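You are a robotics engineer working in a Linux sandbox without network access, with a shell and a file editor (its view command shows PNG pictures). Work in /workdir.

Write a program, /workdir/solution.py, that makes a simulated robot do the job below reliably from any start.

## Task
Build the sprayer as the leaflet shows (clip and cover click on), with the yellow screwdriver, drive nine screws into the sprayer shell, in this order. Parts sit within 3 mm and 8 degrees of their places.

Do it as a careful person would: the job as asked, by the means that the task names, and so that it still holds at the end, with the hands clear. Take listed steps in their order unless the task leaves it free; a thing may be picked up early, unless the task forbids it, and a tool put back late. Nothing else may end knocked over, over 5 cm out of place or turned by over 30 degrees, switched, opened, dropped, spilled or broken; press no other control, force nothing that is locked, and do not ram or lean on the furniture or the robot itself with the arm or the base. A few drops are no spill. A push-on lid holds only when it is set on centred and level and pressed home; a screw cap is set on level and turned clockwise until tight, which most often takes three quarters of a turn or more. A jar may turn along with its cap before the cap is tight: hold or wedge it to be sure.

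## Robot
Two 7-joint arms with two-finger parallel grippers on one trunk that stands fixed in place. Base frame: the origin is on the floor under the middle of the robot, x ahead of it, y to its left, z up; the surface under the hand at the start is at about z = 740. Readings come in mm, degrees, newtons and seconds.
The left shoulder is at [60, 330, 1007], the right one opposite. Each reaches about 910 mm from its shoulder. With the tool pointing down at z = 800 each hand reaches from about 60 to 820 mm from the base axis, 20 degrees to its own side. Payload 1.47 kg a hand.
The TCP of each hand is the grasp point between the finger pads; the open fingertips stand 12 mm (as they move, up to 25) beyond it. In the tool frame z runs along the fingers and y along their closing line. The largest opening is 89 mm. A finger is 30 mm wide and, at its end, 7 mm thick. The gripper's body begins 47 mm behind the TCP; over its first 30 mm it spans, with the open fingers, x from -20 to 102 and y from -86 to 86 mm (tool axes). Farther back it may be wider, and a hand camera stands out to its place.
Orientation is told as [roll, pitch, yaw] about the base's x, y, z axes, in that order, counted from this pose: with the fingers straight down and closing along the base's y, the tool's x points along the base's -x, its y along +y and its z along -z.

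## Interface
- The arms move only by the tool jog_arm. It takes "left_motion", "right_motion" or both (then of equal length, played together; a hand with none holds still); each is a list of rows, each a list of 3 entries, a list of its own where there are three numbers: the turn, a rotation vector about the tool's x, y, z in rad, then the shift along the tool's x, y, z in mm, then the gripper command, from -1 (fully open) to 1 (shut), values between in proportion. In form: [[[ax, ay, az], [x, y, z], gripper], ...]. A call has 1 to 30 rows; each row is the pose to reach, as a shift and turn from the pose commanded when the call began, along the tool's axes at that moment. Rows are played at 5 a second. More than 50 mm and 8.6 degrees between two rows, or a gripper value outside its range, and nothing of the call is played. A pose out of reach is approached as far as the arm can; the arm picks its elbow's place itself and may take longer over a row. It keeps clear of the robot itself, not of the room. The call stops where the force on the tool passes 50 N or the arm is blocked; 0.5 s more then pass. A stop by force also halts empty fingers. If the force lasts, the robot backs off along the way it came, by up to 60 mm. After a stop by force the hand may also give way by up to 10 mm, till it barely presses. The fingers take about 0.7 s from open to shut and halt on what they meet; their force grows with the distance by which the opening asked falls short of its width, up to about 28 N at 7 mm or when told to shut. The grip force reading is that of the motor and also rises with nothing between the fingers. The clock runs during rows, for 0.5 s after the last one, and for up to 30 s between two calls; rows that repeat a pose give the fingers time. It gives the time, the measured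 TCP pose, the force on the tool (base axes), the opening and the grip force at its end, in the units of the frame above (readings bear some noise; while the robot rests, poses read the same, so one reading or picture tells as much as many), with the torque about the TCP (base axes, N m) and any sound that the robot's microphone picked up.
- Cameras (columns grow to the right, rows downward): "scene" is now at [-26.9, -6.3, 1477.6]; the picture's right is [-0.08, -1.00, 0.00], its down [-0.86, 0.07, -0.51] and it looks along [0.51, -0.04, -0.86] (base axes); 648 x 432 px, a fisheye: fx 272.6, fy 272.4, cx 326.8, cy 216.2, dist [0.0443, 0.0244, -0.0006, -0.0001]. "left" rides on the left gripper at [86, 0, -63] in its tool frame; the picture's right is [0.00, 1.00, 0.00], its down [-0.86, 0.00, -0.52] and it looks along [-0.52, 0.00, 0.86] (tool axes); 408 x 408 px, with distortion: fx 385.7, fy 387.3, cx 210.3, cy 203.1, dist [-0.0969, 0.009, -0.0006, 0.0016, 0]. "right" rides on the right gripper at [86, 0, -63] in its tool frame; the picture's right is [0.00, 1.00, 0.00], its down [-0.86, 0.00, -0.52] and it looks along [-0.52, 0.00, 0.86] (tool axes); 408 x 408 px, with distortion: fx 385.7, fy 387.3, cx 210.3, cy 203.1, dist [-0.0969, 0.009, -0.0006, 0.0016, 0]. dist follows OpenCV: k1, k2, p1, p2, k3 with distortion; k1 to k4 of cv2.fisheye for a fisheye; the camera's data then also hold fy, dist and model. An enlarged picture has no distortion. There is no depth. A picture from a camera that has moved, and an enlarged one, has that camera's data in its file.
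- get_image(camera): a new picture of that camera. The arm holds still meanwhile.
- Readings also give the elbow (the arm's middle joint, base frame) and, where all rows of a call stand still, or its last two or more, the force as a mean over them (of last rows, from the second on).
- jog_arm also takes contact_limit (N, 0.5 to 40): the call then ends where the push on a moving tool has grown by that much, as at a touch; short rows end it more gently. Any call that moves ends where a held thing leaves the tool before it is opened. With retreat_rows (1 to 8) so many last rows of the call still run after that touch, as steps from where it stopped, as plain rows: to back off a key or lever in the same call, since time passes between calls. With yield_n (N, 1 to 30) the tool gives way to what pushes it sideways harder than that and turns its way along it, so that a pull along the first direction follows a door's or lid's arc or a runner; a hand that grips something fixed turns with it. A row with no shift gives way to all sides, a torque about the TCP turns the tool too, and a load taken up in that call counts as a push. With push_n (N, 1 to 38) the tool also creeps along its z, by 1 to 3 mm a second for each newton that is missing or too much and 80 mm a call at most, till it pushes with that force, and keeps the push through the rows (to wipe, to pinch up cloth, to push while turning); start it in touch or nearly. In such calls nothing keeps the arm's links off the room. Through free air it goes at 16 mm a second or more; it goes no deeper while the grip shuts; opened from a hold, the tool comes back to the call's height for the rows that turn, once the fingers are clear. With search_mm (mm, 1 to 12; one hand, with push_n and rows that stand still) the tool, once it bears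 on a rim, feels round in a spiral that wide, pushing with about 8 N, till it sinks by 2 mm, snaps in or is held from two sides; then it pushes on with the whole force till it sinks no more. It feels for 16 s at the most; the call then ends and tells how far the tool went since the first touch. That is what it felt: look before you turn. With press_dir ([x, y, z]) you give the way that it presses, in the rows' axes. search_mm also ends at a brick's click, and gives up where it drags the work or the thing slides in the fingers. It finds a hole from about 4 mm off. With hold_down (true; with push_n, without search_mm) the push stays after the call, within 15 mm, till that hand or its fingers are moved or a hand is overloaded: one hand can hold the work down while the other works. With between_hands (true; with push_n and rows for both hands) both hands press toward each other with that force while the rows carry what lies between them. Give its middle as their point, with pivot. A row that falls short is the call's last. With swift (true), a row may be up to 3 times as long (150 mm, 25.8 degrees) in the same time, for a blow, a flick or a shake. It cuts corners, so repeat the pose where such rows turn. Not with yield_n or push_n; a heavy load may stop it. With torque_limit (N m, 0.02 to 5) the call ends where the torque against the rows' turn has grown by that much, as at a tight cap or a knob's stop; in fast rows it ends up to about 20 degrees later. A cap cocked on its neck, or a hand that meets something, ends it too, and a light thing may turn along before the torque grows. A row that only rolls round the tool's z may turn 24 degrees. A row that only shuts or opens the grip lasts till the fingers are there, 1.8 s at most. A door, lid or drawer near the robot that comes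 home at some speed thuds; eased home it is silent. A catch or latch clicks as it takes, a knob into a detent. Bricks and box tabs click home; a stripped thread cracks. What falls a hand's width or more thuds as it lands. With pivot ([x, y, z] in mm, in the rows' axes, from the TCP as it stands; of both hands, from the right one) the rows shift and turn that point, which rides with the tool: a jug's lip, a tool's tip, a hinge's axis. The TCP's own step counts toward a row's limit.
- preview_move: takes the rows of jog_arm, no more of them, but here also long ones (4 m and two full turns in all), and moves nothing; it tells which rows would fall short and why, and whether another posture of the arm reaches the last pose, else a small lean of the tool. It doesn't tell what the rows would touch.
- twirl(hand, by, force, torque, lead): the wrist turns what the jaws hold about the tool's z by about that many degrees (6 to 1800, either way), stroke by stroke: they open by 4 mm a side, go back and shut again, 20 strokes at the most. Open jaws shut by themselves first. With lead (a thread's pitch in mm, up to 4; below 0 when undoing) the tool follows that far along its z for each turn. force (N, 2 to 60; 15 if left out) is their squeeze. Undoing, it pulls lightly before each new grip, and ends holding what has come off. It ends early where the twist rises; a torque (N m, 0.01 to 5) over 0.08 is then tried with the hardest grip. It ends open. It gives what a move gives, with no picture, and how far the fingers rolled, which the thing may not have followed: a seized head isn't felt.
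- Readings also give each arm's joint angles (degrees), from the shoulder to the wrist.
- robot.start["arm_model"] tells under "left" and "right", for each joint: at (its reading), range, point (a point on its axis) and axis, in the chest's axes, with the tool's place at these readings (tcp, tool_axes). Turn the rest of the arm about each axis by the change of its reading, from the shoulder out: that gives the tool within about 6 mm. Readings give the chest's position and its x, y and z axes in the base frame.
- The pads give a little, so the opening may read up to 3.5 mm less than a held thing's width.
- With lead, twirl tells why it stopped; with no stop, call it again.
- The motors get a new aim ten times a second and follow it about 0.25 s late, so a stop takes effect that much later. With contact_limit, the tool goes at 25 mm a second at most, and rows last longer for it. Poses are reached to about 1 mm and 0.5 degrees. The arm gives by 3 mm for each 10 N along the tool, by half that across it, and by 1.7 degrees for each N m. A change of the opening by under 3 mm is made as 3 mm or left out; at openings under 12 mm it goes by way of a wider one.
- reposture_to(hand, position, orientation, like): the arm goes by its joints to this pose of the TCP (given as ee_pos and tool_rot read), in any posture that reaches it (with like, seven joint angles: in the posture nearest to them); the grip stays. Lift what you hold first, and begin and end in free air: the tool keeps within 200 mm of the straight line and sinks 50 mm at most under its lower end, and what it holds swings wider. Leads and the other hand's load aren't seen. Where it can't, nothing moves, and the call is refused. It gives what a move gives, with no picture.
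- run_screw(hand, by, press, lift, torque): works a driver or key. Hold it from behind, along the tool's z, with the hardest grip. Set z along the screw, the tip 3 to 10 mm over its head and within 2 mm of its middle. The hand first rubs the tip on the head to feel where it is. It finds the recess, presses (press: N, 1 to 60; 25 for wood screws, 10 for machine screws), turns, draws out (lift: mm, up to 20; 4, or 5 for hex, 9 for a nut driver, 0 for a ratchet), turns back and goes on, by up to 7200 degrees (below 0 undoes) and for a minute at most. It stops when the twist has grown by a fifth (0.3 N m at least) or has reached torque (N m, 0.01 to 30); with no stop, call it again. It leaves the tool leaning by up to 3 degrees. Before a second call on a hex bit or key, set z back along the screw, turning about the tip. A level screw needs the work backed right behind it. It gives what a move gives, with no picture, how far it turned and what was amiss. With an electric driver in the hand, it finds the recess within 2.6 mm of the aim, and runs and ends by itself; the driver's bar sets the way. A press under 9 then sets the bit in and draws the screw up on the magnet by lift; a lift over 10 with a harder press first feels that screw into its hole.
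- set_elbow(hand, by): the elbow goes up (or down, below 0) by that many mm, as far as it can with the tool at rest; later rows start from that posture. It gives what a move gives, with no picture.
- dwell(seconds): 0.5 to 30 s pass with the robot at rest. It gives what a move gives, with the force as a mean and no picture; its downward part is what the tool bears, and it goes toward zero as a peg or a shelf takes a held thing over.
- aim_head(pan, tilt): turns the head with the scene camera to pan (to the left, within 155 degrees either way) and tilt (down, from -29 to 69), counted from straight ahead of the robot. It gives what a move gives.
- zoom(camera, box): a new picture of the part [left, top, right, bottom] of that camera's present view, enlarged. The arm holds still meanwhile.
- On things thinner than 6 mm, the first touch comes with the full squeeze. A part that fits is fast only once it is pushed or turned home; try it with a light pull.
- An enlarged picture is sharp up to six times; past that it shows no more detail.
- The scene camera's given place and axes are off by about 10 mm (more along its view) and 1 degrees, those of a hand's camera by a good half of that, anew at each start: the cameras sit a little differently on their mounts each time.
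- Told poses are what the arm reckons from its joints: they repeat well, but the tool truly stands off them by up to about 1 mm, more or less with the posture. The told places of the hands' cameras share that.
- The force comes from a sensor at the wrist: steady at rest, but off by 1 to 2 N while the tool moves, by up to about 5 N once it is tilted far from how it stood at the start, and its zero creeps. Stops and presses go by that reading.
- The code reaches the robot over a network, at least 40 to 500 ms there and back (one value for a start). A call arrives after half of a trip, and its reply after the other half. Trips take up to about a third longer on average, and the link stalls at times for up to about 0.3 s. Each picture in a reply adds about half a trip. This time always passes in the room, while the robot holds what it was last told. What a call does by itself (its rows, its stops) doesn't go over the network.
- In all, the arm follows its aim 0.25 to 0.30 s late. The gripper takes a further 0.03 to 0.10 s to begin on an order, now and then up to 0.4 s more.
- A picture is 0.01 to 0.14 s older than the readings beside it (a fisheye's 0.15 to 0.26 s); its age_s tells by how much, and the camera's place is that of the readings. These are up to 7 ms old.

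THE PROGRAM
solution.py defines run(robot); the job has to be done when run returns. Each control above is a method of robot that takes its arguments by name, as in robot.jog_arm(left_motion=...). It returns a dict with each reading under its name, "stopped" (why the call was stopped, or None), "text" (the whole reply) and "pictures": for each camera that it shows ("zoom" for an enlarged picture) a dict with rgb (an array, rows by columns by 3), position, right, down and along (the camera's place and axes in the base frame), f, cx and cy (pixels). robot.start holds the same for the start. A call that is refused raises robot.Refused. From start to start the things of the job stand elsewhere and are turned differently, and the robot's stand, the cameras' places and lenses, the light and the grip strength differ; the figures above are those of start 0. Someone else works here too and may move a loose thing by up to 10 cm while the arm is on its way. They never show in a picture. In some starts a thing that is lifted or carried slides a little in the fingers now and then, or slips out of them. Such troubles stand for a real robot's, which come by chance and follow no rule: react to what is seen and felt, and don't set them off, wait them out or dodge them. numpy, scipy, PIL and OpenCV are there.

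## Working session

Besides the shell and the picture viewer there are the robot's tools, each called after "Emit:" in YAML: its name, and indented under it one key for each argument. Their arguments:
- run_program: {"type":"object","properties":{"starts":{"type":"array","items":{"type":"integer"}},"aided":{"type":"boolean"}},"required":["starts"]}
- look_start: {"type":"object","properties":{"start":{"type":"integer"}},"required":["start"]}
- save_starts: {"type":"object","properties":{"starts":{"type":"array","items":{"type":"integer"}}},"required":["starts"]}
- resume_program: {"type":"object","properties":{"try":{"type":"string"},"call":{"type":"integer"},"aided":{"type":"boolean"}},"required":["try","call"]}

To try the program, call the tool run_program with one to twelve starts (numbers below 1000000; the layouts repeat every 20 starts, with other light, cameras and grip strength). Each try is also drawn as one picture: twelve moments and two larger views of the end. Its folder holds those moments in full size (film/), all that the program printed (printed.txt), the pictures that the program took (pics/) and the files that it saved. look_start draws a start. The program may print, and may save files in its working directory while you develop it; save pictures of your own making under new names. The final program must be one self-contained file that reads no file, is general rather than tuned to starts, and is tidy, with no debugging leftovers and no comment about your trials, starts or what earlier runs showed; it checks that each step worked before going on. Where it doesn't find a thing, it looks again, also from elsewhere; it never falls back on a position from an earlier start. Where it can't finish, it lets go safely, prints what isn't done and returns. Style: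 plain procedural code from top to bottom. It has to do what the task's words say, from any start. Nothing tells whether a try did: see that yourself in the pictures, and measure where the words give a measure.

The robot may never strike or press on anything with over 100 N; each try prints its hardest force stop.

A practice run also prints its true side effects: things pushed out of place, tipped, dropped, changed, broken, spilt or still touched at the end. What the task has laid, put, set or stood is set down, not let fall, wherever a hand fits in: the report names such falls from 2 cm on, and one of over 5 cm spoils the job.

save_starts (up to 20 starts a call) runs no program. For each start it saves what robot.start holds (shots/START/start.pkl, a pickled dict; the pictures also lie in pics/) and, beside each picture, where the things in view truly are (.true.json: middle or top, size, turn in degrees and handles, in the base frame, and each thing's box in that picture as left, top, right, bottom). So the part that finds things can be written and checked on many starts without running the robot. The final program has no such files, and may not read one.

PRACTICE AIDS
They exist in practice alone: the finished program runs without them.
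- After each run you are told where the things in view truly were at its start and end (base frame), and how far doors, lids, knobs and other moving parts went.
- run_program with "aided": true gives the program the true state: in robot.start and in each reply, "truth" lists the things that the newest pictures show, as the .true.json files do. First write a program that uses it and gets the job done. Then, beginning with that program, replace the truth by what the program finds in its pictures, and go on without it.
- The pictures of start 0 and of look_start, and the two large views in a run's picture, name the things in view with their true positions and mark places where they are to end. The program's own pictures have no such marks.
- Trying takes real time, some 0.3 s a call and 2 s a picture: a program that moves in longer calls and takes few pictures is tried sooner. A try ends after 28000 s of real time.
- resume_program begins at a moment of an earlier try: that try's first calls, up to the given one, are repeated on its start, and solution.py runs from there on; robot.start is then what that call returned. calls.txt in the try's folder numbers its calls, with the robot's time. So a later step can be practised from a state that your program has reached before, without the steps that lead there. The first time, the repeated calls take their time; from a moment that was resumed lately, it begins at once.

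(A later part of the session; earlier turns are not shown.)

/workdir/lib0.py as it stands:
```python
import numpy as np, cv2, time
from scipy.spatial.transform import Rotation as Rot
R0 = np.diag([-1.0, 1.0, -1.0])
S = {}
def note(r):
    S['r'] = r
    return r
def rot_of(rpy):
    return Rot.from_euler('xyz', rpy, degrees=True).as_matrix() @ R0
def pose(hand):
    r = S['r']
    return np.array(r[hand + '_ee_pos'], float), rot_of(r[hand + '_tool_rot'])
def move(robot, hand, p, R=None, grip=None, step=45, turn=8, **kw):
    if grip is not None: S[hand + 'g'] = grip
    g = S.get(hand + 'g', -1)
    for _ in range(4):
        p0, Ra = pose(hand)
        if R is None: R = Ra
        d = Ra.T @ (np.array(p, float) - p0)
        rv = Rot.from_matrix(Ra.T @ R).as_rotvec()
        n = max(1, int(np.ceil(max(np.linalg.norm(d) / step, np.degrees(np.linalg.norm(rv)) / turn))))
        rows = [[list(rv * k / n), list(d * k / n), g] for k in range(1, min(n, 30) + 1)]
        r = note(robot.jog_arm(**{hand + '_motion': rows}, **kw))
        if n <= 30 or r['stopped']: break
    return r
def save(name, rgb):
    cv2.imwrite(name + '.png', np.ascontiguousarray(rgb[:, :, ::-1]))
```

```bash
cd /workdir; ls -R runs/002_start0; cat runs/002_start0/calls.txt; head -c 3000 runs/002_start0/printed.txt
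```

```text
runs/002_start0:
calls.txt
film
film.png
pics
printed.txt
solution.py

runs/002_start0/film:
00_0s.png
01_0s.png
02_5s.png
03_5s.png
04_5s.png
05_5s.png
06_7s.png
07_7s.png
08_7s.png
09_7s.png
10_8s.png
11_8s.png

runs/002_start0/pics:
000_left.json
000_left.png
000_right.json
000_right.png
000_scene.json
000_scene.png
005_scene.json
005_scene.png
006_zoom.json
006_zoom.png
007_zoom.json
007_zoom.png
008_zoom.json
008_zoom.png
009_zoom.json
009_zoom.png
010_zoom.json
010_zoom.png
011_zoom.json
011_zoom.png
1 3.0 s jog_arm
2 5.5 s jog_arm
3 6.8 s aim_head
4 6.9 s get_image
5 7.0 s zoom
6 7.1 s zoom
7 7.2 s zoom
8 7.4 s zoom
9 7.5 s zoom
10 7.7 s zoom
t: 3.0
left_ee_pos: [394.2, 242.6, 1103.9]
left_tool_rot: [0.0, 0.0, 0.0]
left_wrist_force: [0.0, 0.0, -0.1]
left_torque: [0.01, 0.0, 0.0]
left_gripper_width: 88.7
left_grip_force: 0.1
left_joint angles: [60.1, -31.7, -32.5, 118.1, -16.4, 89.4, -148.2]
left_elbow: [26.0, 444.9, 1279.8]
right_ee_pos: [349.9, -449.3, 1100.2]
right_tool_rot: [0.1, 0.0, 0.0]
right_wrist_force: [0.0, 0.0, -0.1]
right_torque: [0.0, 0.0, 0.0]
right_gripper_width: 88.7
right_grip_force: 0.0
right_joint angles: [39.6, -46.0, -38.1, 122.1, -26.5, 96.3, -172.2]
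right_elbow: [-59.9, -471.1, 1240.1]
right joints allow a turn about the tool's z of: [360.0, -60.0]
chest position: [0.0, 0.1, 1006.9]
chest axes: [[1.0, 0.0, 0.0], [0.0, 1.0, 0.0], [0.0, 0.0, 1.0]]
head pan, tilt: [-4.8, 59.1] dict_keys(['stopped', 'text', 't', 'left_ee_pos', 'left_tool_rot', 'left_wrist_force', 'left_torque', 'left_gripper_width', 'left_grip_force', 'left_joint angles', 'left_elbow', 'right_ee_pos', 'right_tool_rot', 'right_wrist_force', 'right_torque', 'right_gripper_width', 'right_grip_force', 'right_joint angles', 'right_elbow', "right joints allow a turn about the tool's z of", 'chest position', 'chest axes', 'head pan, tilt', 'truth', 'pictures']) dict_keys([])
t: 6.8
left_ee_pos: [350.6, 449.0, 1100.1]
left_tool_rot: [0.0, 0.0, 0.0]
left_wrist_force: [-0.2, -0.2, 0.3]
left_torque: [0.03, -0.02, -0.01]
left_gripper_width: 88.7
left_grip_force: 0.0
left_joint angles: [51.8, -53.4, -41.9, 121.0, -33.2, 101.8, -164.0]
left_elbow: [-43.1, 517.9, 1213.1]
right_ee_pos: [350.4, -449.3, 1100.8]
right_tool_rot: [0.1, 0.0, 0.0]
right_wrist_force: [-0.2, 0.1, -0.1]
right_torque: [-0.01, -0.03, 0.0]
right_gripper_width: 88.7
right_grip_force: 0.1
right_joint angles: [39.6, -45.9, -38.1, 121.9, -26.4, 96.4, -172.2]
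right_elbow: [-58.9, -471.2, 1240.9]
chest position: [0.0, 0.1, 1006.9]
chest axes: [[1.0, 0.0, 0.0], [0.0, 1.0, 0.0], [0.0, 0.0, 1.0]]
head pan, tilt: [-5.0, 38.1] dict_keys([])
taken
2.35 times; it has an f, cx and cy of its own {'position': array([  -4.2,   -8.6, 1509.9]), 'right': array([-0.0869, -0.9962,  0.    ]), 'down': array([-0.6139,  0.0536, -0.7875]), 'along': array([ 0.7846, -0.0685, -0.6163]), 'f': 641.5, 'cx': 270.6, 'cy': 367.8, 'age_s': 0.217, 'rgb': (648, 648, 3)}
8.74 times; it has an f, cx and cy of its own {'position': array([  -4.2,   -8.6, 1509.9]), 'right': array([-0.0869, -0.9962,  0.    ]), 'down': array([-0.6139,  0.0536, -0.7876]), 'along': array([ 0.7846, -0.0685, -0.6162]), 'f': 2381.6, 'cx': 794.7, 'cy': 654.2, 'age_s': 0.204, 'rgb': (648, 648, 3)}
8.87 times; it has an f, cx and cy of its own {'position': array([  -4.2,   -8.6, 1509.9]), 'right': array([-0.0869, -0.9962,  0.    ]), 'down': array([-0.6139,  0.0536, -0.7876]), 'along': array([ 0.7846, -0.0685, -0.6162]), 'f': 2417.3, 'cx': 248.8, 'cy': 652.2, 'age_s': 0.224, 'rgb': (648, 648, 3)}
8.84 times; it has an f, cx and cy of its own {'position': array([  -4.2,   -8.6, 1509.9]), 'right': array([-0.0869, -0.
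```

View /workdir/runs/002_start0/pics/006_zoom.png

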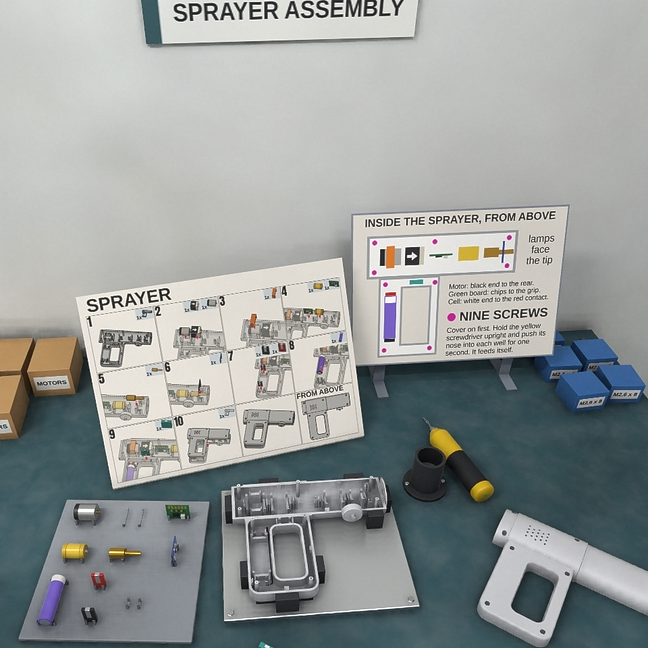

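View /workdir/runs/002_start0/film.png

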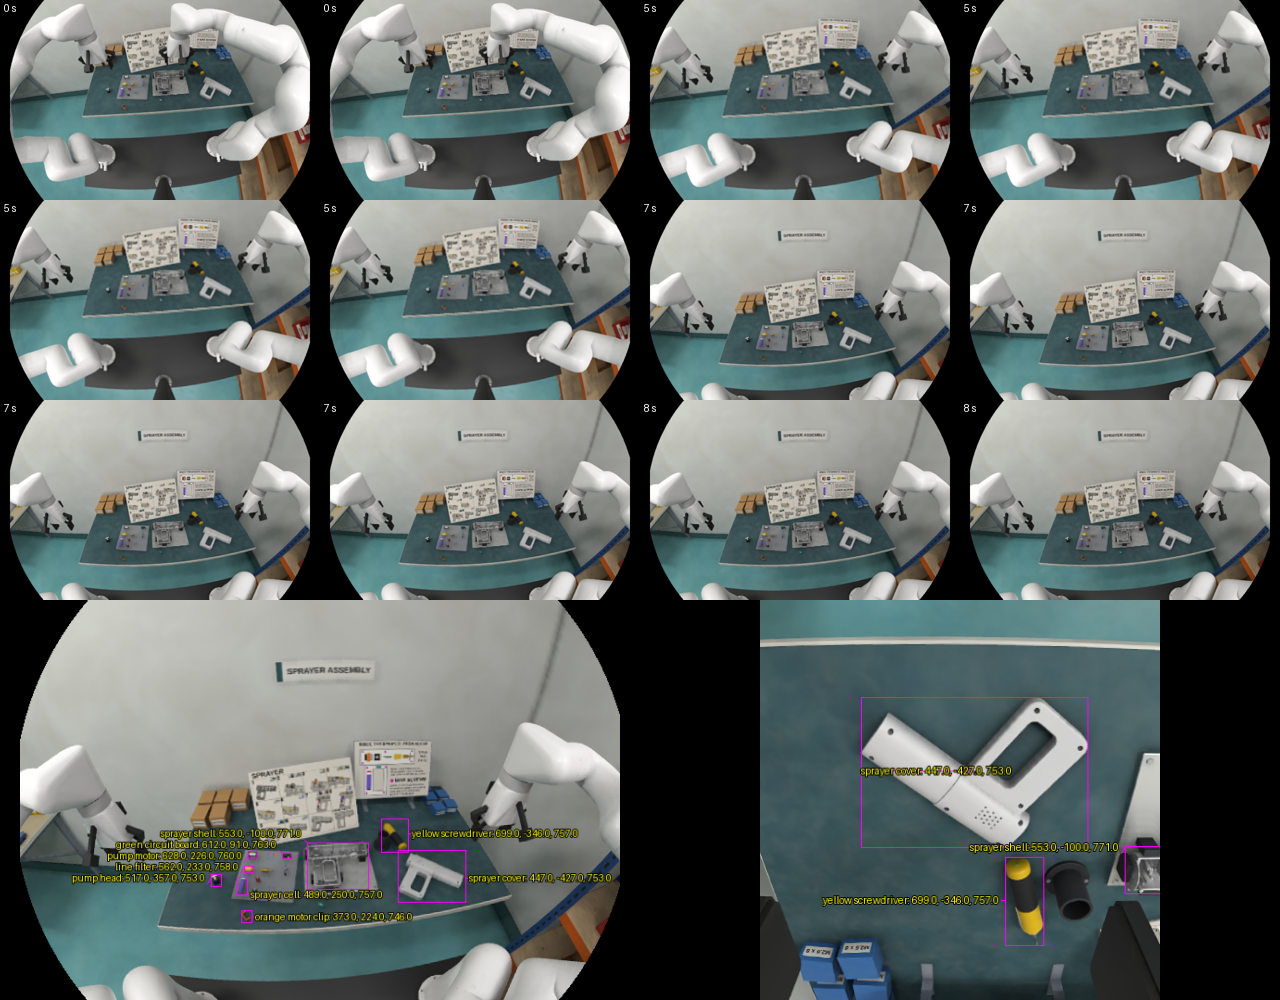

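```bash
cd /workdir; cat > /tmp/main.py <<'E'
def run(robot):
    note(robot.start)
    r = move(robot, 'left', [350, 450, 1100], R0)
    r = move(robot, 'right', [520, 60, 1030], rot_of([0,-28,0]))
    r = move(robot, 'right', [520, 60, 1030], Rot.from_euler('z',8,degrees=True).as_matrix()@rot_of([0,-28,0]))
    r = move(robot, 'right', [540, -30, 1030], Rot.from_euler('z',8,degrees=True).as_matrix()@rot_of([0,-28,0]))
    r = robot.get_image(camera='right')
    print(r['text'])
    for j in range(3):
      for i in range(4):
        r = robot.zoom(camera='right', box=[i*100, 50+j*100, i*100+108, 50+j*100+108])
    r = move(robot, 'right', [600, -280, 1030], rot_of([0,-35,0]))
    r = robot.zoom(camera='right', box=[0,0,408,408])
E
cat lib0.py /tmp/main.py > solution.py
```

```text
(no output)
```

Emit:
run_program:
  starts: [0]

```text
start 0: the program ran to its end; ended at 9 s after 19 calls; force stops 0; side effects: none; picture: runs/003_start0/film.png
truly, at the start (base frame, mm): pump motor middle [628.0, 226.0, 760.0], turned -107.0 degrees; pump head middle [517.0, 357.0, 753.0], turned 29.0 degrees; green circuit board middle [612.0, 91.0, 763.0], turned -96.0 degrees; line filter middle [562.0, 233.0, 758.0], turned -107.0 degrees; brass jet middle [554.0, 162.0, 755.0], turned 85.0 degrees; blue lamp board middle [547.0, 94.0, 761.0], turned -96.0 degrees; red contact middle [509.0, 192.0, 762.0], turned -96.0 degrees; black contact middle [459.0, 197.0, 762.0], turned -96.0 degrees; sprayer cell middle [489.0, 250.0, 757.0], turned -96.0 degrees; teal micro switch middle [400.0, -25.0, 750.0], turned 58.0 degrees; orange motor clip middle [373.0, 224.0, 746.0], turned 131.0 degrees; sprayer cover middle [447.0, -427.0, 753.0], turned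 -128.0 degrees; yellow screwdriver middle [699.0, -346.0, 757.0], turned -75.0 degrees; sprayer shell middle [553.0, -100.0, 771.0], turned -90.0 degrees; grey parts board middle [544.0, 166.0, 749.0], turned -96.0 degrees; leaflet middle [819.0, 9.0, 873.0], turned -79.0 degrees
truly, at the end (base frame, mm): pump motor middle [628.0, 226.0, 760.0], turned -107.0 degrees; pump head middle [517.0, 357.0, 753.0], turned 29.0 degrees; green circuit board middle [612.0, 91.0, 763.0], turned -96.0 degrees; line filter middle [562.0, 233.0, 758.0], turned -107.0 degrees; brass jet middle [554.0, 162.0, 755.0], turned 85.0 degrees; blue lamp board middle [547.0, 94.0, 761.0], turned -96.0 degrees; red contact middle [509.0, 192.0, 762.0], turned -96.0 degrees; black contact middle [459.0, 197.0, 762.0], turned -96.0 degrees; sprayer cell middle [489.0, 250.0, 757.0], turned -96.0 degrees; orange motor clip middle [373.0, 224.0, 746.0], turned 131.0 degrees; sprayer cover middle [447.0, -427.0, 753.0], turned -128.0 degrees; yellow screwdriver middle [699.0, -346.0, 757.0], turned -75.0 degrees; sprayer shell middle [553.0, -100.0, 771.0], turned -90.0 degrees; leaflet middle [819.0, 9.0, 873.0], turned -79.0 degrees
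taken
```

```bash
cd /workdir; ls runs/003_start0/pics; python3 - <<'E'
import glob,cv2,numpy as np
fs=sorted(glob.glob('/workdir/runs/003_start0/pics/*zoom.png'))
ims=[cv2.imread(f) for f in fs]
print([i.shape for i in ims])
M=np.vstack([np.hstack(ims[j*4:j*4+4]) for j in range(3)])[::-1,::-1]
cv2.imwrite('/tmp/m.png',M)
cv2.imwrite('/tmp/m2.png',cv2.resize(ims[-1][::-1,::-1],None,fx=2,fy=2))
E
```

```text
000_left.json
000_left.png
000_right.json
000_right.png
000_scene.json
000_scene.png
006_right.json
006_right.png
007_zoom.json
007_zoom.png
008_zoom.json
008_zoom.png
009_zoom.json
009_zoom.png
010_zoom.json
010_zoom.png
011_zoom.json
011_zoom.png
012_zoom.json
012_zoom.png
013_zoom.json
013_zoom.png
014_zoom.json
014_zoom.png
015_zoom.json
015_zoom.png
016_zoom.json
016_zoom.png
017_zoom.json
017_zoom.png
018_zoom.json
018_zoom.png
020_zoom.json
020_zoom.png
[(408, 408, 3), (408, 408, 3), (408, 408, 3), (408, 408, 3), (408, 408, 3), (408, 408, 3), (408, 408, 3), (408, 408, 3), (408, 408, 3), (408, 408, 3), (408, 408, 3), (408, 408, 3), (408, 408, 3)]
```

View /tmp/m.png

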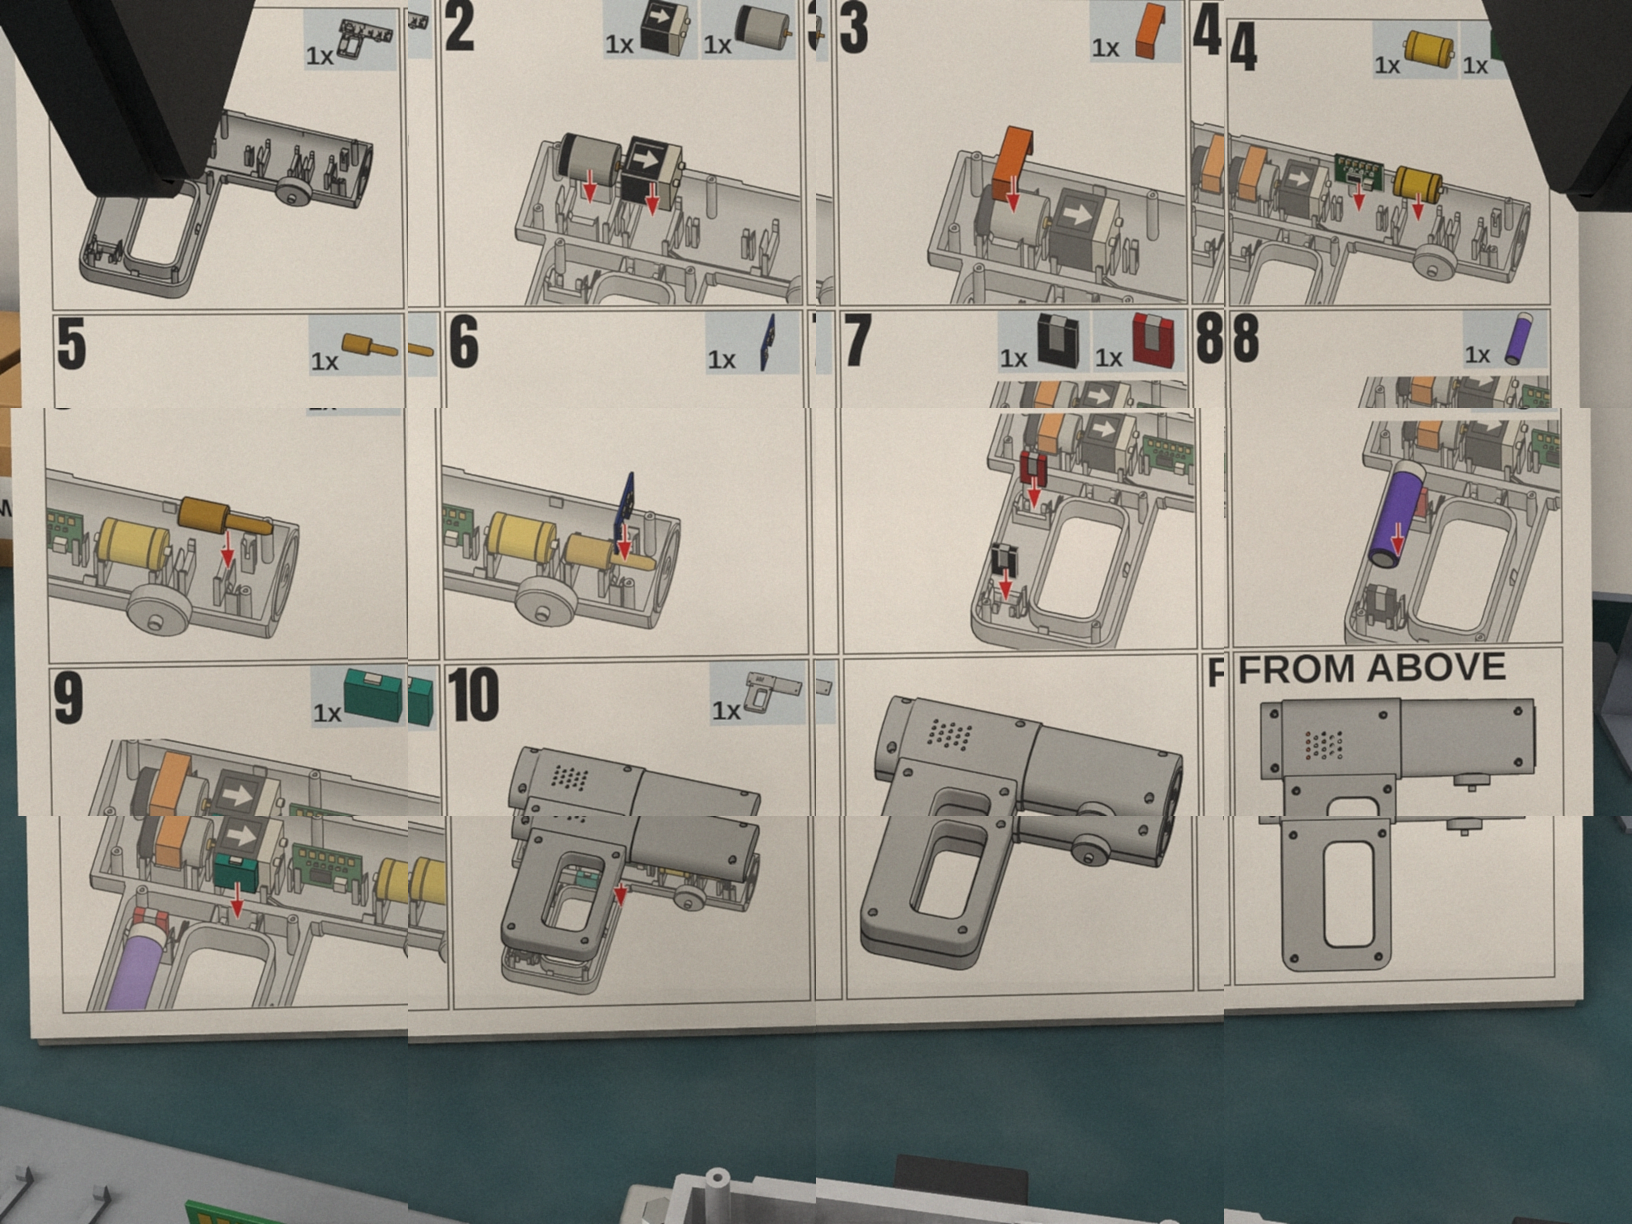

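View /tmp/m2.png

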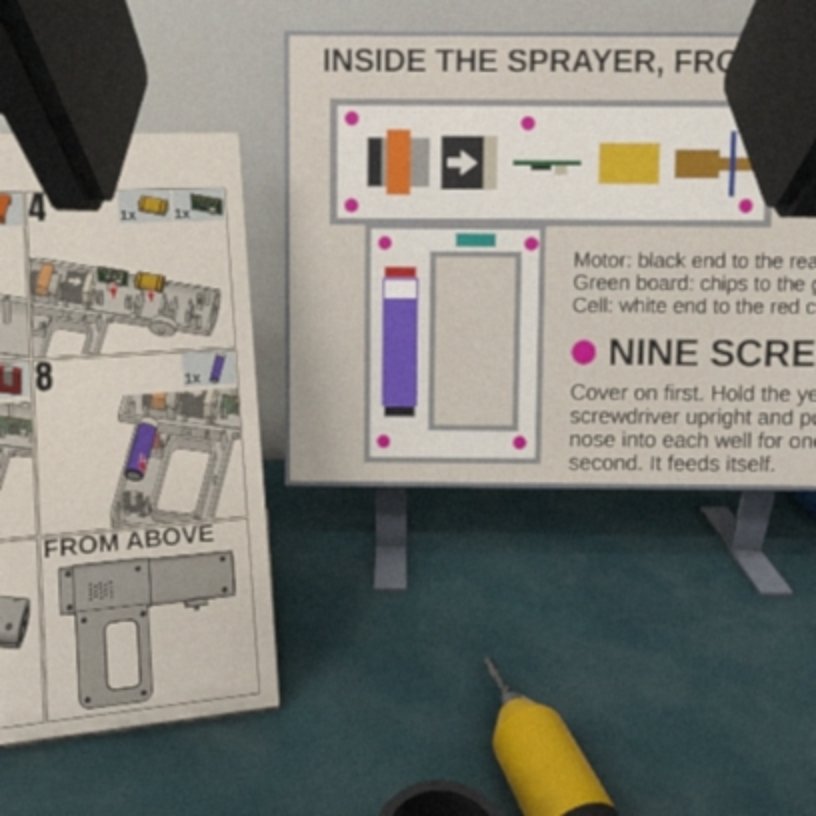

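```bash
cd /workdir; python3 - <<'E'
import json,glob
for n in ['pump head','teal micro switch','orange motor clip','yellow screwdriver','sprayer cover','sprayer shell','pump motor']:
  print(n)
  for s in range(20):
    d={}
    for c in ['scene','left','right']:
        for t in json.load(open(f'/workdir/shots/{s}/pics/000_{c}.true.json'))['things']: d[t['name']]=t
    if n in d:
        t=d[n]; print('  ',s,t['centre'],t['size'],t['yaw'],t['tilt'],t['foot_top_z'],[k for k in t if k not in('name','centre','size','yaw','tilt','foot_top_z','box')])
E
```

```text
pump head
   0 [517.0, 357.0, 753.0] [28.0, 26.0, 26.0] 29.0 0 [740.0, 766.0] []
   1 [345.0, 173.0, 757.0] [28.0, 26.0, 26.0] -43.0 12 [740.0, 773.0] []
   2 [478.0, 285.0, 759.0] [28.0, 26.0, 26.0] -44.0 0 [746.0, 772.0] []
   3 [695.0, 105.0, 756.0] [28.0, 26.0, 26.0] -31.0 14 [740.0, 772.0] []
   4 [402.0, 109.0, 759.0] [28.0, 26.0, 26.0] 88.0 0 [746.0, 772.0] []
   5 [345.0, -142.0, 753.0] [28.0, 26.0, 26.0] -61.0 0 [740.0, 766.0] []
   6 [559.0, 36.0, 759.0] [28.0, 26.0, 26.0] -75.0 0 [746.0, 772.0] []
   7 [702.0, -37.0, 753.0] [28.0, 26.0, 26.0] 45.0 0 [740.0, 766.0] []
   8 [487.0, -29.0, 753.0] [28.0, 26.0, 26.0] 141.0 0 [740.0, 766.0] []
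   9 [366.0, 0.0, 753.0] [28.0, 26.0, 26.0] -64.0 0 [740.0, 766.0] []
   10 [358.0, 58.0, 753.0] [28.0, 26.0, 26.0] 98.0 0 [740.0, 766.0] []
   11 [628.0, 152.0, 753.0] [28.0, 26.0, 26.0] -36.0 0 [740.0, 766.0] []
   12 [367.0, 337.0, 756.0] [28.0, 26.0, 26.0] 50.0 11 [740.0, 772.0] []
   13 [566.0, 97.0, 753.0] [28.0, 26.0, 26.0] 60.0 0 [740.0, 766.0] []
   14 [401.0, 280.0, 753.0] [28.0, 26.0, 26.0] 36.0 0 [740.0, 766.0] []
   15 [586.0, 72.0, 753.0] [28.0, 26.0, 26.0] 42.0 0 [740.0, 766.0] []
   16 [658.0, -116.0, 753.0] [28.0, 26.0, 26.0] -66.0 0 [740.0, 766.0] []
   17 [276.0, -39.0, 753.0] [28.0, 26.0, 26.0] -67.0 0 [740.0, 766.0] []
   18 [747.0, -12.0, 753.0] [28.0, 26.0, 26.0] 107.0 0 [740.0, 766.0] []
   19 [780.0, 76.0, 753.0] [28.0, 26.0, 26.0] 72.0 0 [740.0, 766.0] []
teal micro switch
   0 [400.0, -25.0, 750.0] [20.0, 6.0, 21.0] 58.0 0 [740.0, 761.0] []
   1 [553.0, 366.0, 750.0] [20.0, 6.0, 21.0] 71.0 0 [740.0, 761.0] []
   2 [303.0, 1.0, 750.0] [20.0, 6.0, 21.0] 156.0 0 [740.0, 761.0] []
   3 [394.0, -132.0, 750.0] [20.0, 6.0, 21.0] -39.0 0 [740.0, 761.0] []
   5 [520.0, 346.0, 750.0] [20.0, 6.0, 21.0] 57.0 0 [740.0, 761.0] []
   6 [709.0, 0.0, 750.0] [20.0, 6.0, 21.0] -128.0 0 [740.0, 761.0] []
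   7 [590.0, 243.0, 756.0] [20.0, 6.0, 21.0] 79.0 0 [746.0, 767.0] []
   8 [523.0, -125.0, 750.0] [20.0, 6.0, 21.0] 107.0 0 [740.0, 761.0] []
   9 [648.0, 247.0, 750.0] [20.0, 6.0, 21.0] -145.0 0 [740.0, 761.0] []
   10 [388.0, -37.0, 750.0] [20.0, 6.0, 21.0] 52.0 0 [740.0, 761.0] []
   12 [569.0, 213.0, 756.0] [20.0, 6.0, 21.0] 112.0 0 [746.0, 767.0] []
   14 [560.0, 356.0, 743.0] [20.0, 6.0, 21.0] -169.0 90 [740.0, 746.0] []
   16 [626.0, 180.0, 750.0] [20.0, 6.0, 21.0] 165.0 0 [740.0, 761.0] []
   17 [445.0, 231.0, 756.0] [20.0, 6.0, 21.0] 105.0 0 [746.0, 767.0] []
   18 [563.0, 303.0, 750.0] [20.0, 6.0, 21.0] 177.0 90 [740.0, 760.0] []
   19 [678.0, 51.0, 743.0] [20.0, 6.0, 21.0] 8.0 90 [740.0, 746.0] []
orange motor clip
   0 [373.0, 224.0, 746.0] [12.0, 32.0, 17.0] 131.0 90 [740.0, 752.0] []
   1 [600.0, 334.0, 749.0] [12.0, 32.0, 17.0] -18.0 90 [740.0, 758.0] []
   2 [686.0, 46.0, 746.0] [12.0, 32.0, 17.0] -121.0 90 [740.0, 752.0] []
   3 [388.0, -248.0, 746.0] [12.0, 32.0, 17.0] 128.0 90 [740.0, 752.0] []
   4 [360.0, -56.0, 746.0] [12.0, 32.0, 17.0] -6.0 90 [740.0, 752.0] []
   5 [724.0, 124.0, 746.0] [12.0, 32.0, 17.0] 31.0 90 [740.0, 752.0] []
   6 [699.0, -85.0, 746.0] [12.0, 32.0, 17.0] -26.0 90 [740.0, 752.0] []
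   7 [699.0, 65.0, 746.0] [12.0, 32.0, 17.0] 28.0 90 [740.0, 752.0] []
   8 [743.0, 68.0, 749.0] [12.0, 32.0, 17.0] -37.0 90 [740.0, 758.0] []
   9 [339.0, 432.0, 746.0] [12.0, 32.0, 17.0] -60.0 90 [740.0, 752.0] []
   10 [720.0, -74.0, 746.0] [12.0, 32.0, 17.0] 24.0 90 [740.0, 752.0] []
   11 [365.0, 412.0, 746.0] [12.0, 32.0, 17.0] -112.0 90 [740.0, 752.0] []
   13 [435.0, 322.0, 746.0] [12.0, 32.0, 17.0] 27.0 90 [740.0, 752.0] []
   14 [712.0, 279.0, 746.0] [12.0, 32.0, 17.0] -35.0 90 [740.0, 752.0] []
   15 [621.0, 129.0, 746.0] [12.0, 32.0, 17.0] 57.0 90 [740.0, 752.0] []
   16 [591.0, 240.0, 750.0] [12.0, 32.0, 17.0] -6.0 78 [740.0, 761.0] []
   17 [568.0, 369.0, 746.0] [12.0, 32.0, 17.0] 24.0 90 [740.0, 752.0] []
   18 [805.0, 5.0, 746.0] [12.0, 32.0, 17.0] -161.0 90 [740.0, 752.0] []
   19 [420.0, -31.0, 746.0] [12.0, 32.0, 17.0] -33.0 90 [740.0, 752.0] []
yellow screwdriver
   0 [699.0, -346.0, 757.0] [34.0, 34.0, 182.0] -75.0 90 [740.0, 774.0] []
   1 [633.0, -293.0, 757.0] [34.0, 34.0, 182.0] 89.0 90 [735.0, 779.0] []
   2 [727.0, -186.0, 757.0] [34.0, 34.0, 182.0] 41.0 90 [740.0, 774.0] []
   3 [472.0, -351.0, 763.0] [34.0, 34.0, 182.0] -49.0 94 [739.0, 787.0] []
   4 [369.0, -208.0, 763.0] [34.0, 34.0, 182.0] -99.0 94 [740.0, 786.0] []
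   5 [715.0, -334.0, 757.0] [34.0, 34.0, 182.0] -26.0 90 [740.0, 774.0] []
   6 [725.0, -263.0, 757.0] [34.0, 34.0, 182.0] 49.0 90 [740.0, 774.0] []
   7 [712.0, -224.0, 757.0] [34.0, 34.0, 182.0] 170.0 90 [740.0, 774.0] []
   8 [495.0, -233.0, 757.0] [34.0, 34.0, 182.0] 31.0 90 [740.0, 774.0] []
   9 [674.0, -54.0, 757.0] [34.0, 34.0, 182.0] -23.0 90 [740.0, 774.0] []
   10 [428.0, -213.0, 757.0] [34.0, 34.0, 182.0] -177.0 90 [740.0, 774.0] []
   11 [484.0, -218.0, 757.0] [34.0, 34.0, 182.0] -105.0 90 [740.0, 774.0] []
   12 [713.0, -312.0, 757.0] [34.0, 34.0, 182.0] 129.0 90 [740.0, 774.0] []
   13 [614.0, 2.0, 757.0] [34.0, 34.0, 182.0] -170.0 90 [740.0, 774.0] []
   14 [375.0, 18.0, 757.0] [34.0, 34.0, 182.0] 161.0 90 [735.0, 779.0] []
   15 [621.0, -124.0, 757.0] [34.0, 34.0, 182.0] 7.0 90 [740.0, 774.0] []
   16 [435.0, -276.0, 757.0] [34.0, 34.0, 182.0] -52.0 90 [740.0, 774.0] []
   17 [589.0, -342.0, 757.0] [34.0, 34.0, 182.0] -17.0 90 [740.0, 774.0] []
   18 [656.0, -373.0, 757.0] [34.0, 34.0, 182.0] -2.0 90 [740.0, 774.0] []
   19 [432.0, -108.0, 760.0] [34.0, 34.0, 182.0] 84.0 86 [736.0, 784.0] []
sprayer cover
   0 [447.0, -427.0, 753.0] [222.0, 185.0, 27.0] -128.0 0 [740.0, 767.0] []
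   1 [561.0, -424.0, 753.0] [222.0, 185.0, 27.0] 78.0 0 [740.0, 767.0] []
   2 [462.0, -274.0, 753.0] [222.0, 185.0, 27.0] -131.0 0 [740.0, 767.0] []
   3 [546.0, -547.0, 753.0] [222.0, 185.0, 27.0] -126.0 0 [740.0, 767.0] []
   4 [461.0, -555.0, 753.0] [222.0, 185.0, 27.0] -119.0 0 [740.0, 767.0] []
   5 [467.0, -398.0, 753.0] [222.0, 185.0, 27.0] 61.0 0 [740.0, 767.0] []
   6 [485.0, -540.0, 753.0] [222.0, 185.0, 27.0] -81.0 0 [740.0, 767.0] []
   7 [528.0, -515.0, 753.0] [222.0, 185.0, 27.0] -41.0 0 [740.0, 767.0] []
   8 [607.0, -462.0, 753.0] [222.0, 185.0, 27.0] 21.0 0 [740.0, 767.0] []
   9 [439.0, -255.0, 753.0] [222.0, 185.0, 27.0] -178.0 0 [740.0, 767.0] []
   10 [503.0, -456.0, 753.0] [222.0, 185.0, 27.0] 109.0 0 [740.0, 767.0] []
   11 [540.0, -395.0, 753.0] [222.0, 185.0, 27.0] 10.0 0 [740.0, 767.0] []
   12 [475.0, -418.0, 753.0] [222.0, 185.0, 27.0] -104.0 0 [740.0, 767.0] []
   13 [471.0, -460.0, 753.0] [222.0, 185.0, 27.0] 170.0 0 [740.0, 767.0] []
   14 [528.0, -335.0, 753.0] [222.0, 185.0, 27.0] -90.0 0 [740.0, 767.0] []
   15 [477.0, -475.0, 753.0] [222.0, 185.0, 27.0] -149.0 0 [740.0, 767.0] []
   16 [562.0, -489.0, 753.0] [222.0, 185.0, 27.0] 35.0 0 [740.0, 767.0] []
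   17 [378.0, -438.0, 753.0] [222.0, 185.0, 27.0] -11.0 0 [740.0, 767.0] []
   18 [496.0, -409.0, 753.0] [222.0, 185.0, 27.0] -89.0 0 [740.0, 767.0] []
   19 [553.0, -383.0, 753.0] [222.0, 185.0, 27.0] 89.0 0 [740.0, 767.0] []
sprayer shell
   0 [553.0, -100.0, 771.0] [222.0, 185.0, 41.0] -90.0 0 [751.0, 792.0] []
   1 [419.0, -39.0, 771.0] [222.0, 185.0, 41.0] 148.0 3 [746.0, 797.0] []
   2 [503.0, 0.0, 771.0] [222.0, 185.0, 41.0] -90.0 0 [751.0, 792.0] []
   3 [553.0, -200.0, 771.0] [222.0, 185.0, 41.0] -90.0 0 [751.0, 792.0] []
   4 [503.0, -200.0, 771.0] [222.0, 185.0, 41.0] -90.0 0 [751.0, 792.0] []
   5 [503.0, -100.0, 771.0] [222.0, 185.0, 41.0] -90.0 0 [751.0, 792.0] []
   6 [553.0, -150.0, 771.0] [222.0, 185.0, 41.0] -90.0 0 [751.0, 792.0] []
   7 [553.0, -100.0, 771.0] [222.0, 185.0, 41.0] -90.0 0 [751.0, 792.0] []
   8 [653.0, -150.0, 771.0] [222.0, 185.0, 41.0] -90.0 0 [751.0, 792.0] []
   9 [503.0, 0.0, 771.0] [222.0, 185.0, 41.0] -90.0 0 [751.0, 792.0] []
   10 [553.0, -150.0, 771.0] [222.0, 185.0, 41.0] -90.0 0 [751.0, 792.0] []
   11 [503.0, -50.0, 771.0] [222.0, 185.0, 41.0] -90.0 0 [751.0, 792.0] []
   12 [503.0, -100.0, 771.0] [222.0, 185.0, 41.0] -90.0 0 [751.0, 792.0] []
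   13 [453.0, -150.0, 771.0] [222.0, 185.0, 41.0] -90.0 0 [751.0, 792.0] []
   14 [603.0, -50.0, 771.0] [222.0, 185.0, 41.0] -90.0 0 [751.0, 792.0] []
   15 [453.0, -150.0, 771.0] [222.0, 185.0, 41.0] -90.0 0 [751.0, 792.0] []
   16 [503.0, -100.0, 771.0] [222.0, 185.0, 41.0] -90.0 0 [751.0, 792.0] []
   17 [453.0, -50.0, 771.0] [222.0, 185.0, 41.0] -90.0 0 [751.0, 792.0] []
   18 [603.0, -100.0, 771.0] [222.0, 185.0, 41.0] -90.0 0 [751.0, 792.0] []
   19 [603.0, -100.0, 771.0] [222.0, 185.0, 41.0] -90.0 0 [751.0, 792.0] []
pump motor
   0 [628.0, 226.0, 760.0] [24.0, 24.0, 31.0] -107.0 90 [748.0, 772.0] []
   1 [548.0, 293.0, 760.0] [24.0, 24.0, 31.0] -93.0 90 [748.0, 772.0] []
   2 [619.0, 350.0, 760.0] [24.0, 24.0, 31.0] -111.0 90 [748.0, 772.0] []
   3 [640.0, 192.0, 760.0] [24.0, 24.0, 31.0] -104.0 90 [748.0, 772.0] []
   4 [595.0, 175.0, 760.0] [24.0, 24.0, 31.0] -102.0 90 [748.0, 772.0] []
   5 [560.0, 246.0, 760.0] [24.0, 24.0, 31.0] -102.0 90 [748.0, 772.0] []
   6 [589.0, 219.0, 760.0] [24.0, 24.0, 31.0] -89.0 90 [748.0, 772.0] []
   7 [625.0, 248.0, 760.0] [24.0, 24.0, 31.0] -112.0 90 [748.0, 772.0] []
   8 [660.0, 238.0, 760.0] [24.0, 24.0, 31.0] -89.0 90 [748.0, 772.0] []
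   9 [493.0, 348.0, 760.0] [24.0, 24.0, 31.0] -97.0 90 [748.0, 772.0] []
   10 [634.0, 215.0, 760.0] [24.0, 24.0, 31.0] -116.0 90 [748.0, 772.0] []
   11 [519.0, 295.0, 760.0] [24.0, 24.0, 31.0] -106.0 90 [748.0, 772.0] []
   12 [545.0, 270.0, 760.0] [24.0, 24.0, 31.0] -98.0 90 [748.0, 772.0] []
   13 [483.0, 180.0, 760.0] [24.0, 24.0, 31.0] -101.0 90 [748.0, 772.0] []
   14 [648.0, 293.0, 760.0] [24.0, 24.0, 31.0] -100.0 90 [748.0, 772.0] []
   15 [453.0, 230.0, 760.0] [24.0, 24.0, 31.0] -84.0 90 [748.0, 772.0] []
   16 [548.0, 235.0, 760.0] [24.0, 24.0, 31.0] -108.0 90 [748.0, 772.0] []
   17 [476.0, 293.0, 760.0] [24.0, 24.0, 31.0] -103.0 90 [748.0, 772.0] []
   18 [617.0, 243.0, 760.0] [24.0, 24.0, 31.0] -93.0 90 [748.0, 772.0] []
   19 [610.0, 285.0, 760.0] [24.0, 24.0, 31.0] -92.0 90 [748.0, 772.0] []
```

```bash
cd /workdir; cat > /tmp/main.py <<'E'
def run(robot):
    note(robot.start)
    r = move(robot, 'right', [300, -520, 1100], R0)
    r = move(robot, 'left', [300, 520, 1100], R0)
    r = note(robot.aim_head(pan=0, tilt=55))
    r = robot.get_image(camera='scene')
    print(r['truth'])
    for box in ([170,110,330,270],[320,110,480,270],[245,110,405,270]):
        r = robot.zoom(camera='scene', box=box)
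E
cat lib0.py /tmp/main.py > solution.py
```

```text
(no output)
```

Emit:
run_program:
  starts: [1,2,3,4,7,9,12,14,17,19]
  aided: true

```text
start 1: the program ran to its end; ended at 9 s after 7 calls; force stops 0; side effects: none; picture: runs/004_start1/film.png
truly, at the start (base frame, mm): pump motor middle [548.0, 293.0, 760.0], turned -93.0 degrees; pump head middle [345.0, 173.0, 757.0], turned -43.0 degrees; green circuit board middle [546.0, 157.0, 763.0], turned -90.0 degrees; line filter middle [481.0, 293.0, 758.0], turned -93.0 degrees; brass jet middle [481.0, 222.0, 755.0], turned 90.0 degrees; sprayer cell middle [407.0, 303.0, 757.0], turned -90.0 degrees; teal micro switch middle [553.0, 366.0, 750.0], turned 71.0 degrees; orange motor clip middle [600.0, 334.0, 749.0], turned -18.0 degrees; sprayer cover middle [561.0, -424.0, 753.0], turned 78.0 degrees; yellow screwdriver middle [633.0, -293.0, 757.0], turned 89.0 degrees; sprayer shell middle [419.0, -39.0, 771.0], turned 148.0 degrees; grey parts board middle [471.0, 225.0, 749.0], turned -90.0 degrees; motor stock box middle [813.0, 460.0, 770.0], turned -88.0 degrees; leaflet middle [756.0, 82.0, 873.0], turned -84.0 degrees; motor stock box middle [808.0, 550.0, 770.0], turned -93.0 degrees
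truly, at the end (base frame, mm): pump motor middle [548.0, 293.0, 760.0], turned -93.0 degrees; pump head middle [345.0, 173.0, 757.0], turned -43.0 degrees; green circuit board middle [546.0, 157.0, 763.0], turned -90.0 degrees; line filter middle [481.0, 293.0, 758.0], turned -93.0 degrees; brass jet middle [481.0, 222.0, 755.0], turned 90.0 degrees; blue lamp board middle [481.0, 153.0, 761.0], turned -90.0 degrees; red contact middle [433.0, 247.0, 762.0], turned -90.0 degrees; black contact middle [383.0, 247.0, 762.0], turned -90.0 degrees; sprayer cell middle [407.0, 303.0, 757.0], turned -90.0 degrees; teal micro switch middle [553.0, 366.0, 750.0], turned 71.0 degrees; orange motor clip middle [600.0, 334.0, 749.0], turned -18.0 degrees; sprayer cover middle [561.0, -424.0, 753.0], turned 78.0 degrees; yellow screwdriver middle [633.0, -293.0, 757.0], turned 89.0 degrees; sprayer shell middle [419.0, -39.0, 771.0], turned 148.0 degrees
[{'name': 'pump motor', 'centre': [548.0, 293.0, 760.0], 'size': [24.0, 24.0, 31.0], 'yaw': -93.0, 'tilt': 90, 'foot_top_z': [748.0, 772.0]}, {'name': 'pump head', 'centre': [345.0, 173.0, 757.0], 'size': [28.0, 26.0, 26.0], 'yaw': -43.0, 'tilt': 12, 'foot_top_z': [740.0, 773.0]}, {'name': 'green circuit board', 'centre': [546.0, 157.0, 763.0], 'size': [34.0, 6.0, 30.0], 'yaw': -90.0, 'tilt': 0, 'foot_top_z': [748.0, 778.0]}, {'name': 'line filter', 'centre': [481.0, 293.0, 758.0], 'size': [20.0, 20.0, 30.0], 'yaw': -93.0, 'tilt': 90, 'foot_top_z': [748.0, 768.0]}, {'name': 'brass jet', 'centre': [481.0, 222.0, 755.0], 'size': [14.0, 14.0, 44.0], 'yaw': 90.0, 'tilt': 90, 'foot_top_z': [748.0, 762.0]}, {'name': 'sprayer cell', 'centre': [407.0, 303.0, 757.0], 'size': [18.0, 18.0, 65.0], 'yaw': -90.0, 'tilt': 90, 'foot_top_z': [748.0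, 766.0]}, {'name': 'teal micro switch', 'centre': [553.0, 366.0, 750.0], 'size': [20.0, 6.0, 21.0], 'yaw': 71.0, 'tilt': 0, 'foot_top_z': [740.0, 761.0]}, {'name': 'orange motor clip', 'centre': [600.0, 334.0, 749.0], 'size': [12.0, 32.0, 17.0], 'yaw': -18.0, 'tilt': 90, 'foot_top_z': [740.0, 758.0]}, {'name': 'sprayer cover', 'centre': [561.0, -424.0, 753.0], 'size': [222.0, 185.0, 27.0], 'yaw': 78.0, 'tilt': 0, 'foot_top_z': [740.0, 767.0]}, {'name': 'yellow screwdriver', 'centre': [633.0, -293.0, 757.0], 'size': [34.0, 34.0, 182.0], 'yaw': 89.0, 'tilt': 90, 'foot_top_z': [735.0, 779.0]}, {'name': 'sprayer shell', 'centre': [419.0, -39.0, 771.0], 'size': [222.0, 185.0, 41.0], 'yaw': 148.0, 'tilt': 3, 'foot_top_z': [746.0, 797.0]}]

start 2: the program ran to its end; ended at 9 s after 7 calls; force stops 0; side effects: none; picture: runs/004_start2/film.png
truly, at the start (base frame, mm): pump motor middle [619.0, 350.0, 760.0], turned -111.0 degrees; pump head middle [478.0, 285.0, 759.0], turned -44.0 degrees; green circuit board middle [579.0, 220.0, 763.0], turned -106.0 degrees; line filter middle [555.0, 369.0, 758.0], turned -111.0 degrees; brass jet middle [535.0, 301.0, 755.0], turned 74.0 degrees; blue lamp board middle [516.0, 234.0, 761.0], turned -106.0 degrees; red contact middle [496.0, 338.0, 762.0], turned -106.0 degrees; black contact middle [448.0, 352.0, 762.0], turned -106.0 degrees; sprayer cell middle [487.0, 399.0, 757.0], turned -106.0 degrees; teal micro switch middle [303.0, 1.0, 750.0], turned 156.0 degrees; orange motor clip middle [686.0, 46.0, 746.0], turned -121.0 degrees; sprayer cover middle [462.0, -274.0, 753.0], turned -131.0 degrees; yellow screwdriver middle [727.0, -186.0, 757.0], turned 41.0 degrees; sprayer shell middle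 [503.0, 0.0, 771.0], turned -90.0 degrees; grey parts board middle [526.0, 307.0, 749.0], turned -106.0 degrees; leaflet middle [822.0, 164.0, 873.0], turned -89.0 degrees
truly, at the end (base frame, mm): pump motor middle [619.0, 350.0, 760.0], turned -111.0 degrees; pump head middle [478.0, 285.0, 759.0], turned -44.0 degrees; green circuit board middle [579.0, 220.0, 763.0], turned -106.0 degrees; line filter middle [555.0, 369.0, 758.0], turned -111.0 degrees; brass jet middle [535.0, 301.0, 755.0], turned 74.0 degrees; blue lamp board middle [516.0, 234.0, 761.0], turned -106.0 degrees; red contact middle [496.0, 338.0, 762.0], turned -106.0 degrees; black contact middle [448.0, 352.0, 762.0], turned -106.0 degrees; sprayer cell middle [487.0, 399.0, 757.0], turned -106.0 degrees; teal micro switch middle [303.0, 1.0, 750.0], turned 156.0 degrees; orange motor clip middle [686.0, 46.0, 746.0], turned -121.0 degrees; sprayer cover middle [462.0, -274.0, 753.0], turned -131.0 degrees; yellow screwdriver middle [727.0, -186.0, 757.0], turned 41.0 degrees; sprayer shell middle [503.0, 0.0, 771.0], turned -90.0 degrees
[{'name': 'pump motor', 'centre': [619.0, 350.0, 760.0], 'size': [24.0, 24.0, 31.0], 'yaw': -111.0, 'tilt': 90, 'foot_top_z': [748.0, 772.0]}, {'name': 'pump head', 'centre': [478.0, 285.0, 759.0], 'size': [28.0, 26.0, 26.0], 'yaw': -44.0, 'tilt': 0, 'foot_top_z': [746.0, 772.0]}, {'name': 'green circuit board', 'centre': [579.0, 220.0, 763.0], 'size': [34.0, 6.0, 30.0], 'yaw': -106.0, 'tilt': 0, 'foot_top_z': [748.0, 778.0]}, {'name': 'line filter', 'centre': [555.0, 369.0, 758.0], 'size': [20.0, 20.0, 30.0], 'yaw': -111.0, 'tilt': 90, 'foot_top_z': [748.0, 768.0]}, {'name': 'brass jet', 'centre': [535.0, 301.0, 755.0], 'size': [14.0, 14.0, 44.0], 'yaw':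 74.0, 'tilt': 90, 'foot_top_z': [748.0, 762.0]}, {'name': 'blue lamp board', 'centre': [516.0, 234.0, 761.0], 'size': [2.0, 32.0, 26.0], 'yaw': -106.0, 'tilt': 0, 'foot_top_z': [748.0, 774.0]}, {'name': 'red contact', 'centre': [496.0, 338.0, 762.0], 'size': [16.0, 5.0, 28.0], 'yaw': -106.0, 'tilt': 0, 'foot_top_z': [748.0, 776.0]}, {'name': 'black contact', 'centre': [448.0, 352.0, 762.0], 'size': [16.0, 5.0, 28.0], 'yaw': -106.0, 'tilt': 0, 'foot_top_z': [748.0, 776.0]}, {'name': 'sprayer cell', 'centre': [487.0, 399.0, 757.0], 'size': [18.0, 18.0, 65.0], 'yaw': -106.0, 'tilt': 90, 'foot_top_z': [748.0, 766.0]}, {'name': 'teal micro switch', 'centre': [303.0, 1.0, 750.0], 'size': [20.0, 6.0, 21.0], 'yaw': 156.0, 'tilt': 0, 'foot_top_z': [740.0, 761.0]}, {'name': 'orange motor clip', 'centre': [686.0, 46.0, 746.0], 'size': [12.0, 32.0, 17.0], 'yaw': -121.0, 'tilt': 90, 'foot_top_z': [740.0, 752.0]}, {'name': 'sprayer cover', 'centre': [462.0, -274.0, 753.0], 'size': [222.0, 185.0, 27.0], 'yaw': -131.0, 'tilt': 0, 'foot_top_z': [740.0, 767.0]}, {'name': 'yellow screwdriver', 'centre': [727.0, -186.0, 757.0], 'size': [34.0, 34.0, 182.0], 'yaw': 41.0, 'tilt': 90, 'foot_top_z': [740.0, 774.0]}, {'name': 'sprayer shell', 'centre': [503.0, 0.0, 771.0], 'size': [222.0, 185.0, 41.0], 'yaw': -90.0, 'tilt': 0, 'foot_top_z': [751.0, 792.0]}]

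start 3: the program ran to its end; ended at 8 s after 7 calls; force stops 0; side effects: none; picture: runs/004_start3/film.png
truly, at the start (base frame, mm): pump motor middle [640.0, 192.0, 760.0], turned -104.0 degrees; pump head middle [695.0, 105.0, 756.0], turned -31.0 degrees; green circuit board middle [641.0, 56.0, 763.0], turned -89.0 degrees; line filter middle [573.0, 191.0, 758.0], turned -104.0 degrees; brass jet middle [574.0, 120.0, 755.0], turned 92.0 degrees; blue lamp board middle [576.0, 51.0, 761.0], turned -89.0 degrees; red contact middle [526.0, 144.0, 762.0], turned -89.0 degrees; black contact middle [476.0, 143.0, 762.0], turned -89.0 degrees; sprayer cell middle [499.0, 199.0, 757.0], turned -89.0 degrees; teal micro switch middle [394.0, -132.0, 750.0], turned -39.0 degrees; orange motor clip middle [388.0, -248.0, 746.0], turned 128.0 degrees; sprayer cover middle [546.0, -547.0, 753.0], turned -126.0 degrees; yellow screwdriver middle [472.0, -351.0, 763.0], turned -49.0 degrees; sprayer shell middle [553.0, -200.0, 771.0], turned -90.0 degrees; grey parts board middle [564.0, 122.0, 749.0], turned -89.0 degrees
truly, at the end (base frame, mm): pump motor middle [640.0, 192.0, 760.0], turned -104.0 degrees; pump head middle [695.0, 105.0, 756.0], turned -31.0 degrees; green circuit board middle [641.0, 56.0, 763.0], turned -89.0 degrees; line filter middle [573.0, 191.0, 758.0], turned -104.0 degrees; brass jet middle [574.0, 120.0, 755.0], turned 92.0 degrees; blue lamp board middle [576.0, 51.0, 761.0], turned -89.0 degrees; red contact middle [526.0, 144.0, 762.0], turned -89.0 degrees; black contact middle [476.0, 143.0, 762.0], turned -89.0 degrees; sprayer cell middle [499.0, 199.0, 757.0], turned -89.0 degrees; teal micro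 switch middle [394.0, -132.0, 750.0], turned -39.0 degrees; orange motor clip middle [388.0, -248.0, 746.0], turned 128.0 degrees; sprayer cover middle [546.0, -547.0, 753.0], turned -126.0 degrees; yellow screwdriver middle [472.0, -351.0, 763.0], turned -49.0 degrees; sprayer shell middle [553.0, -200.0, 771.0], turned -90.0 degrees
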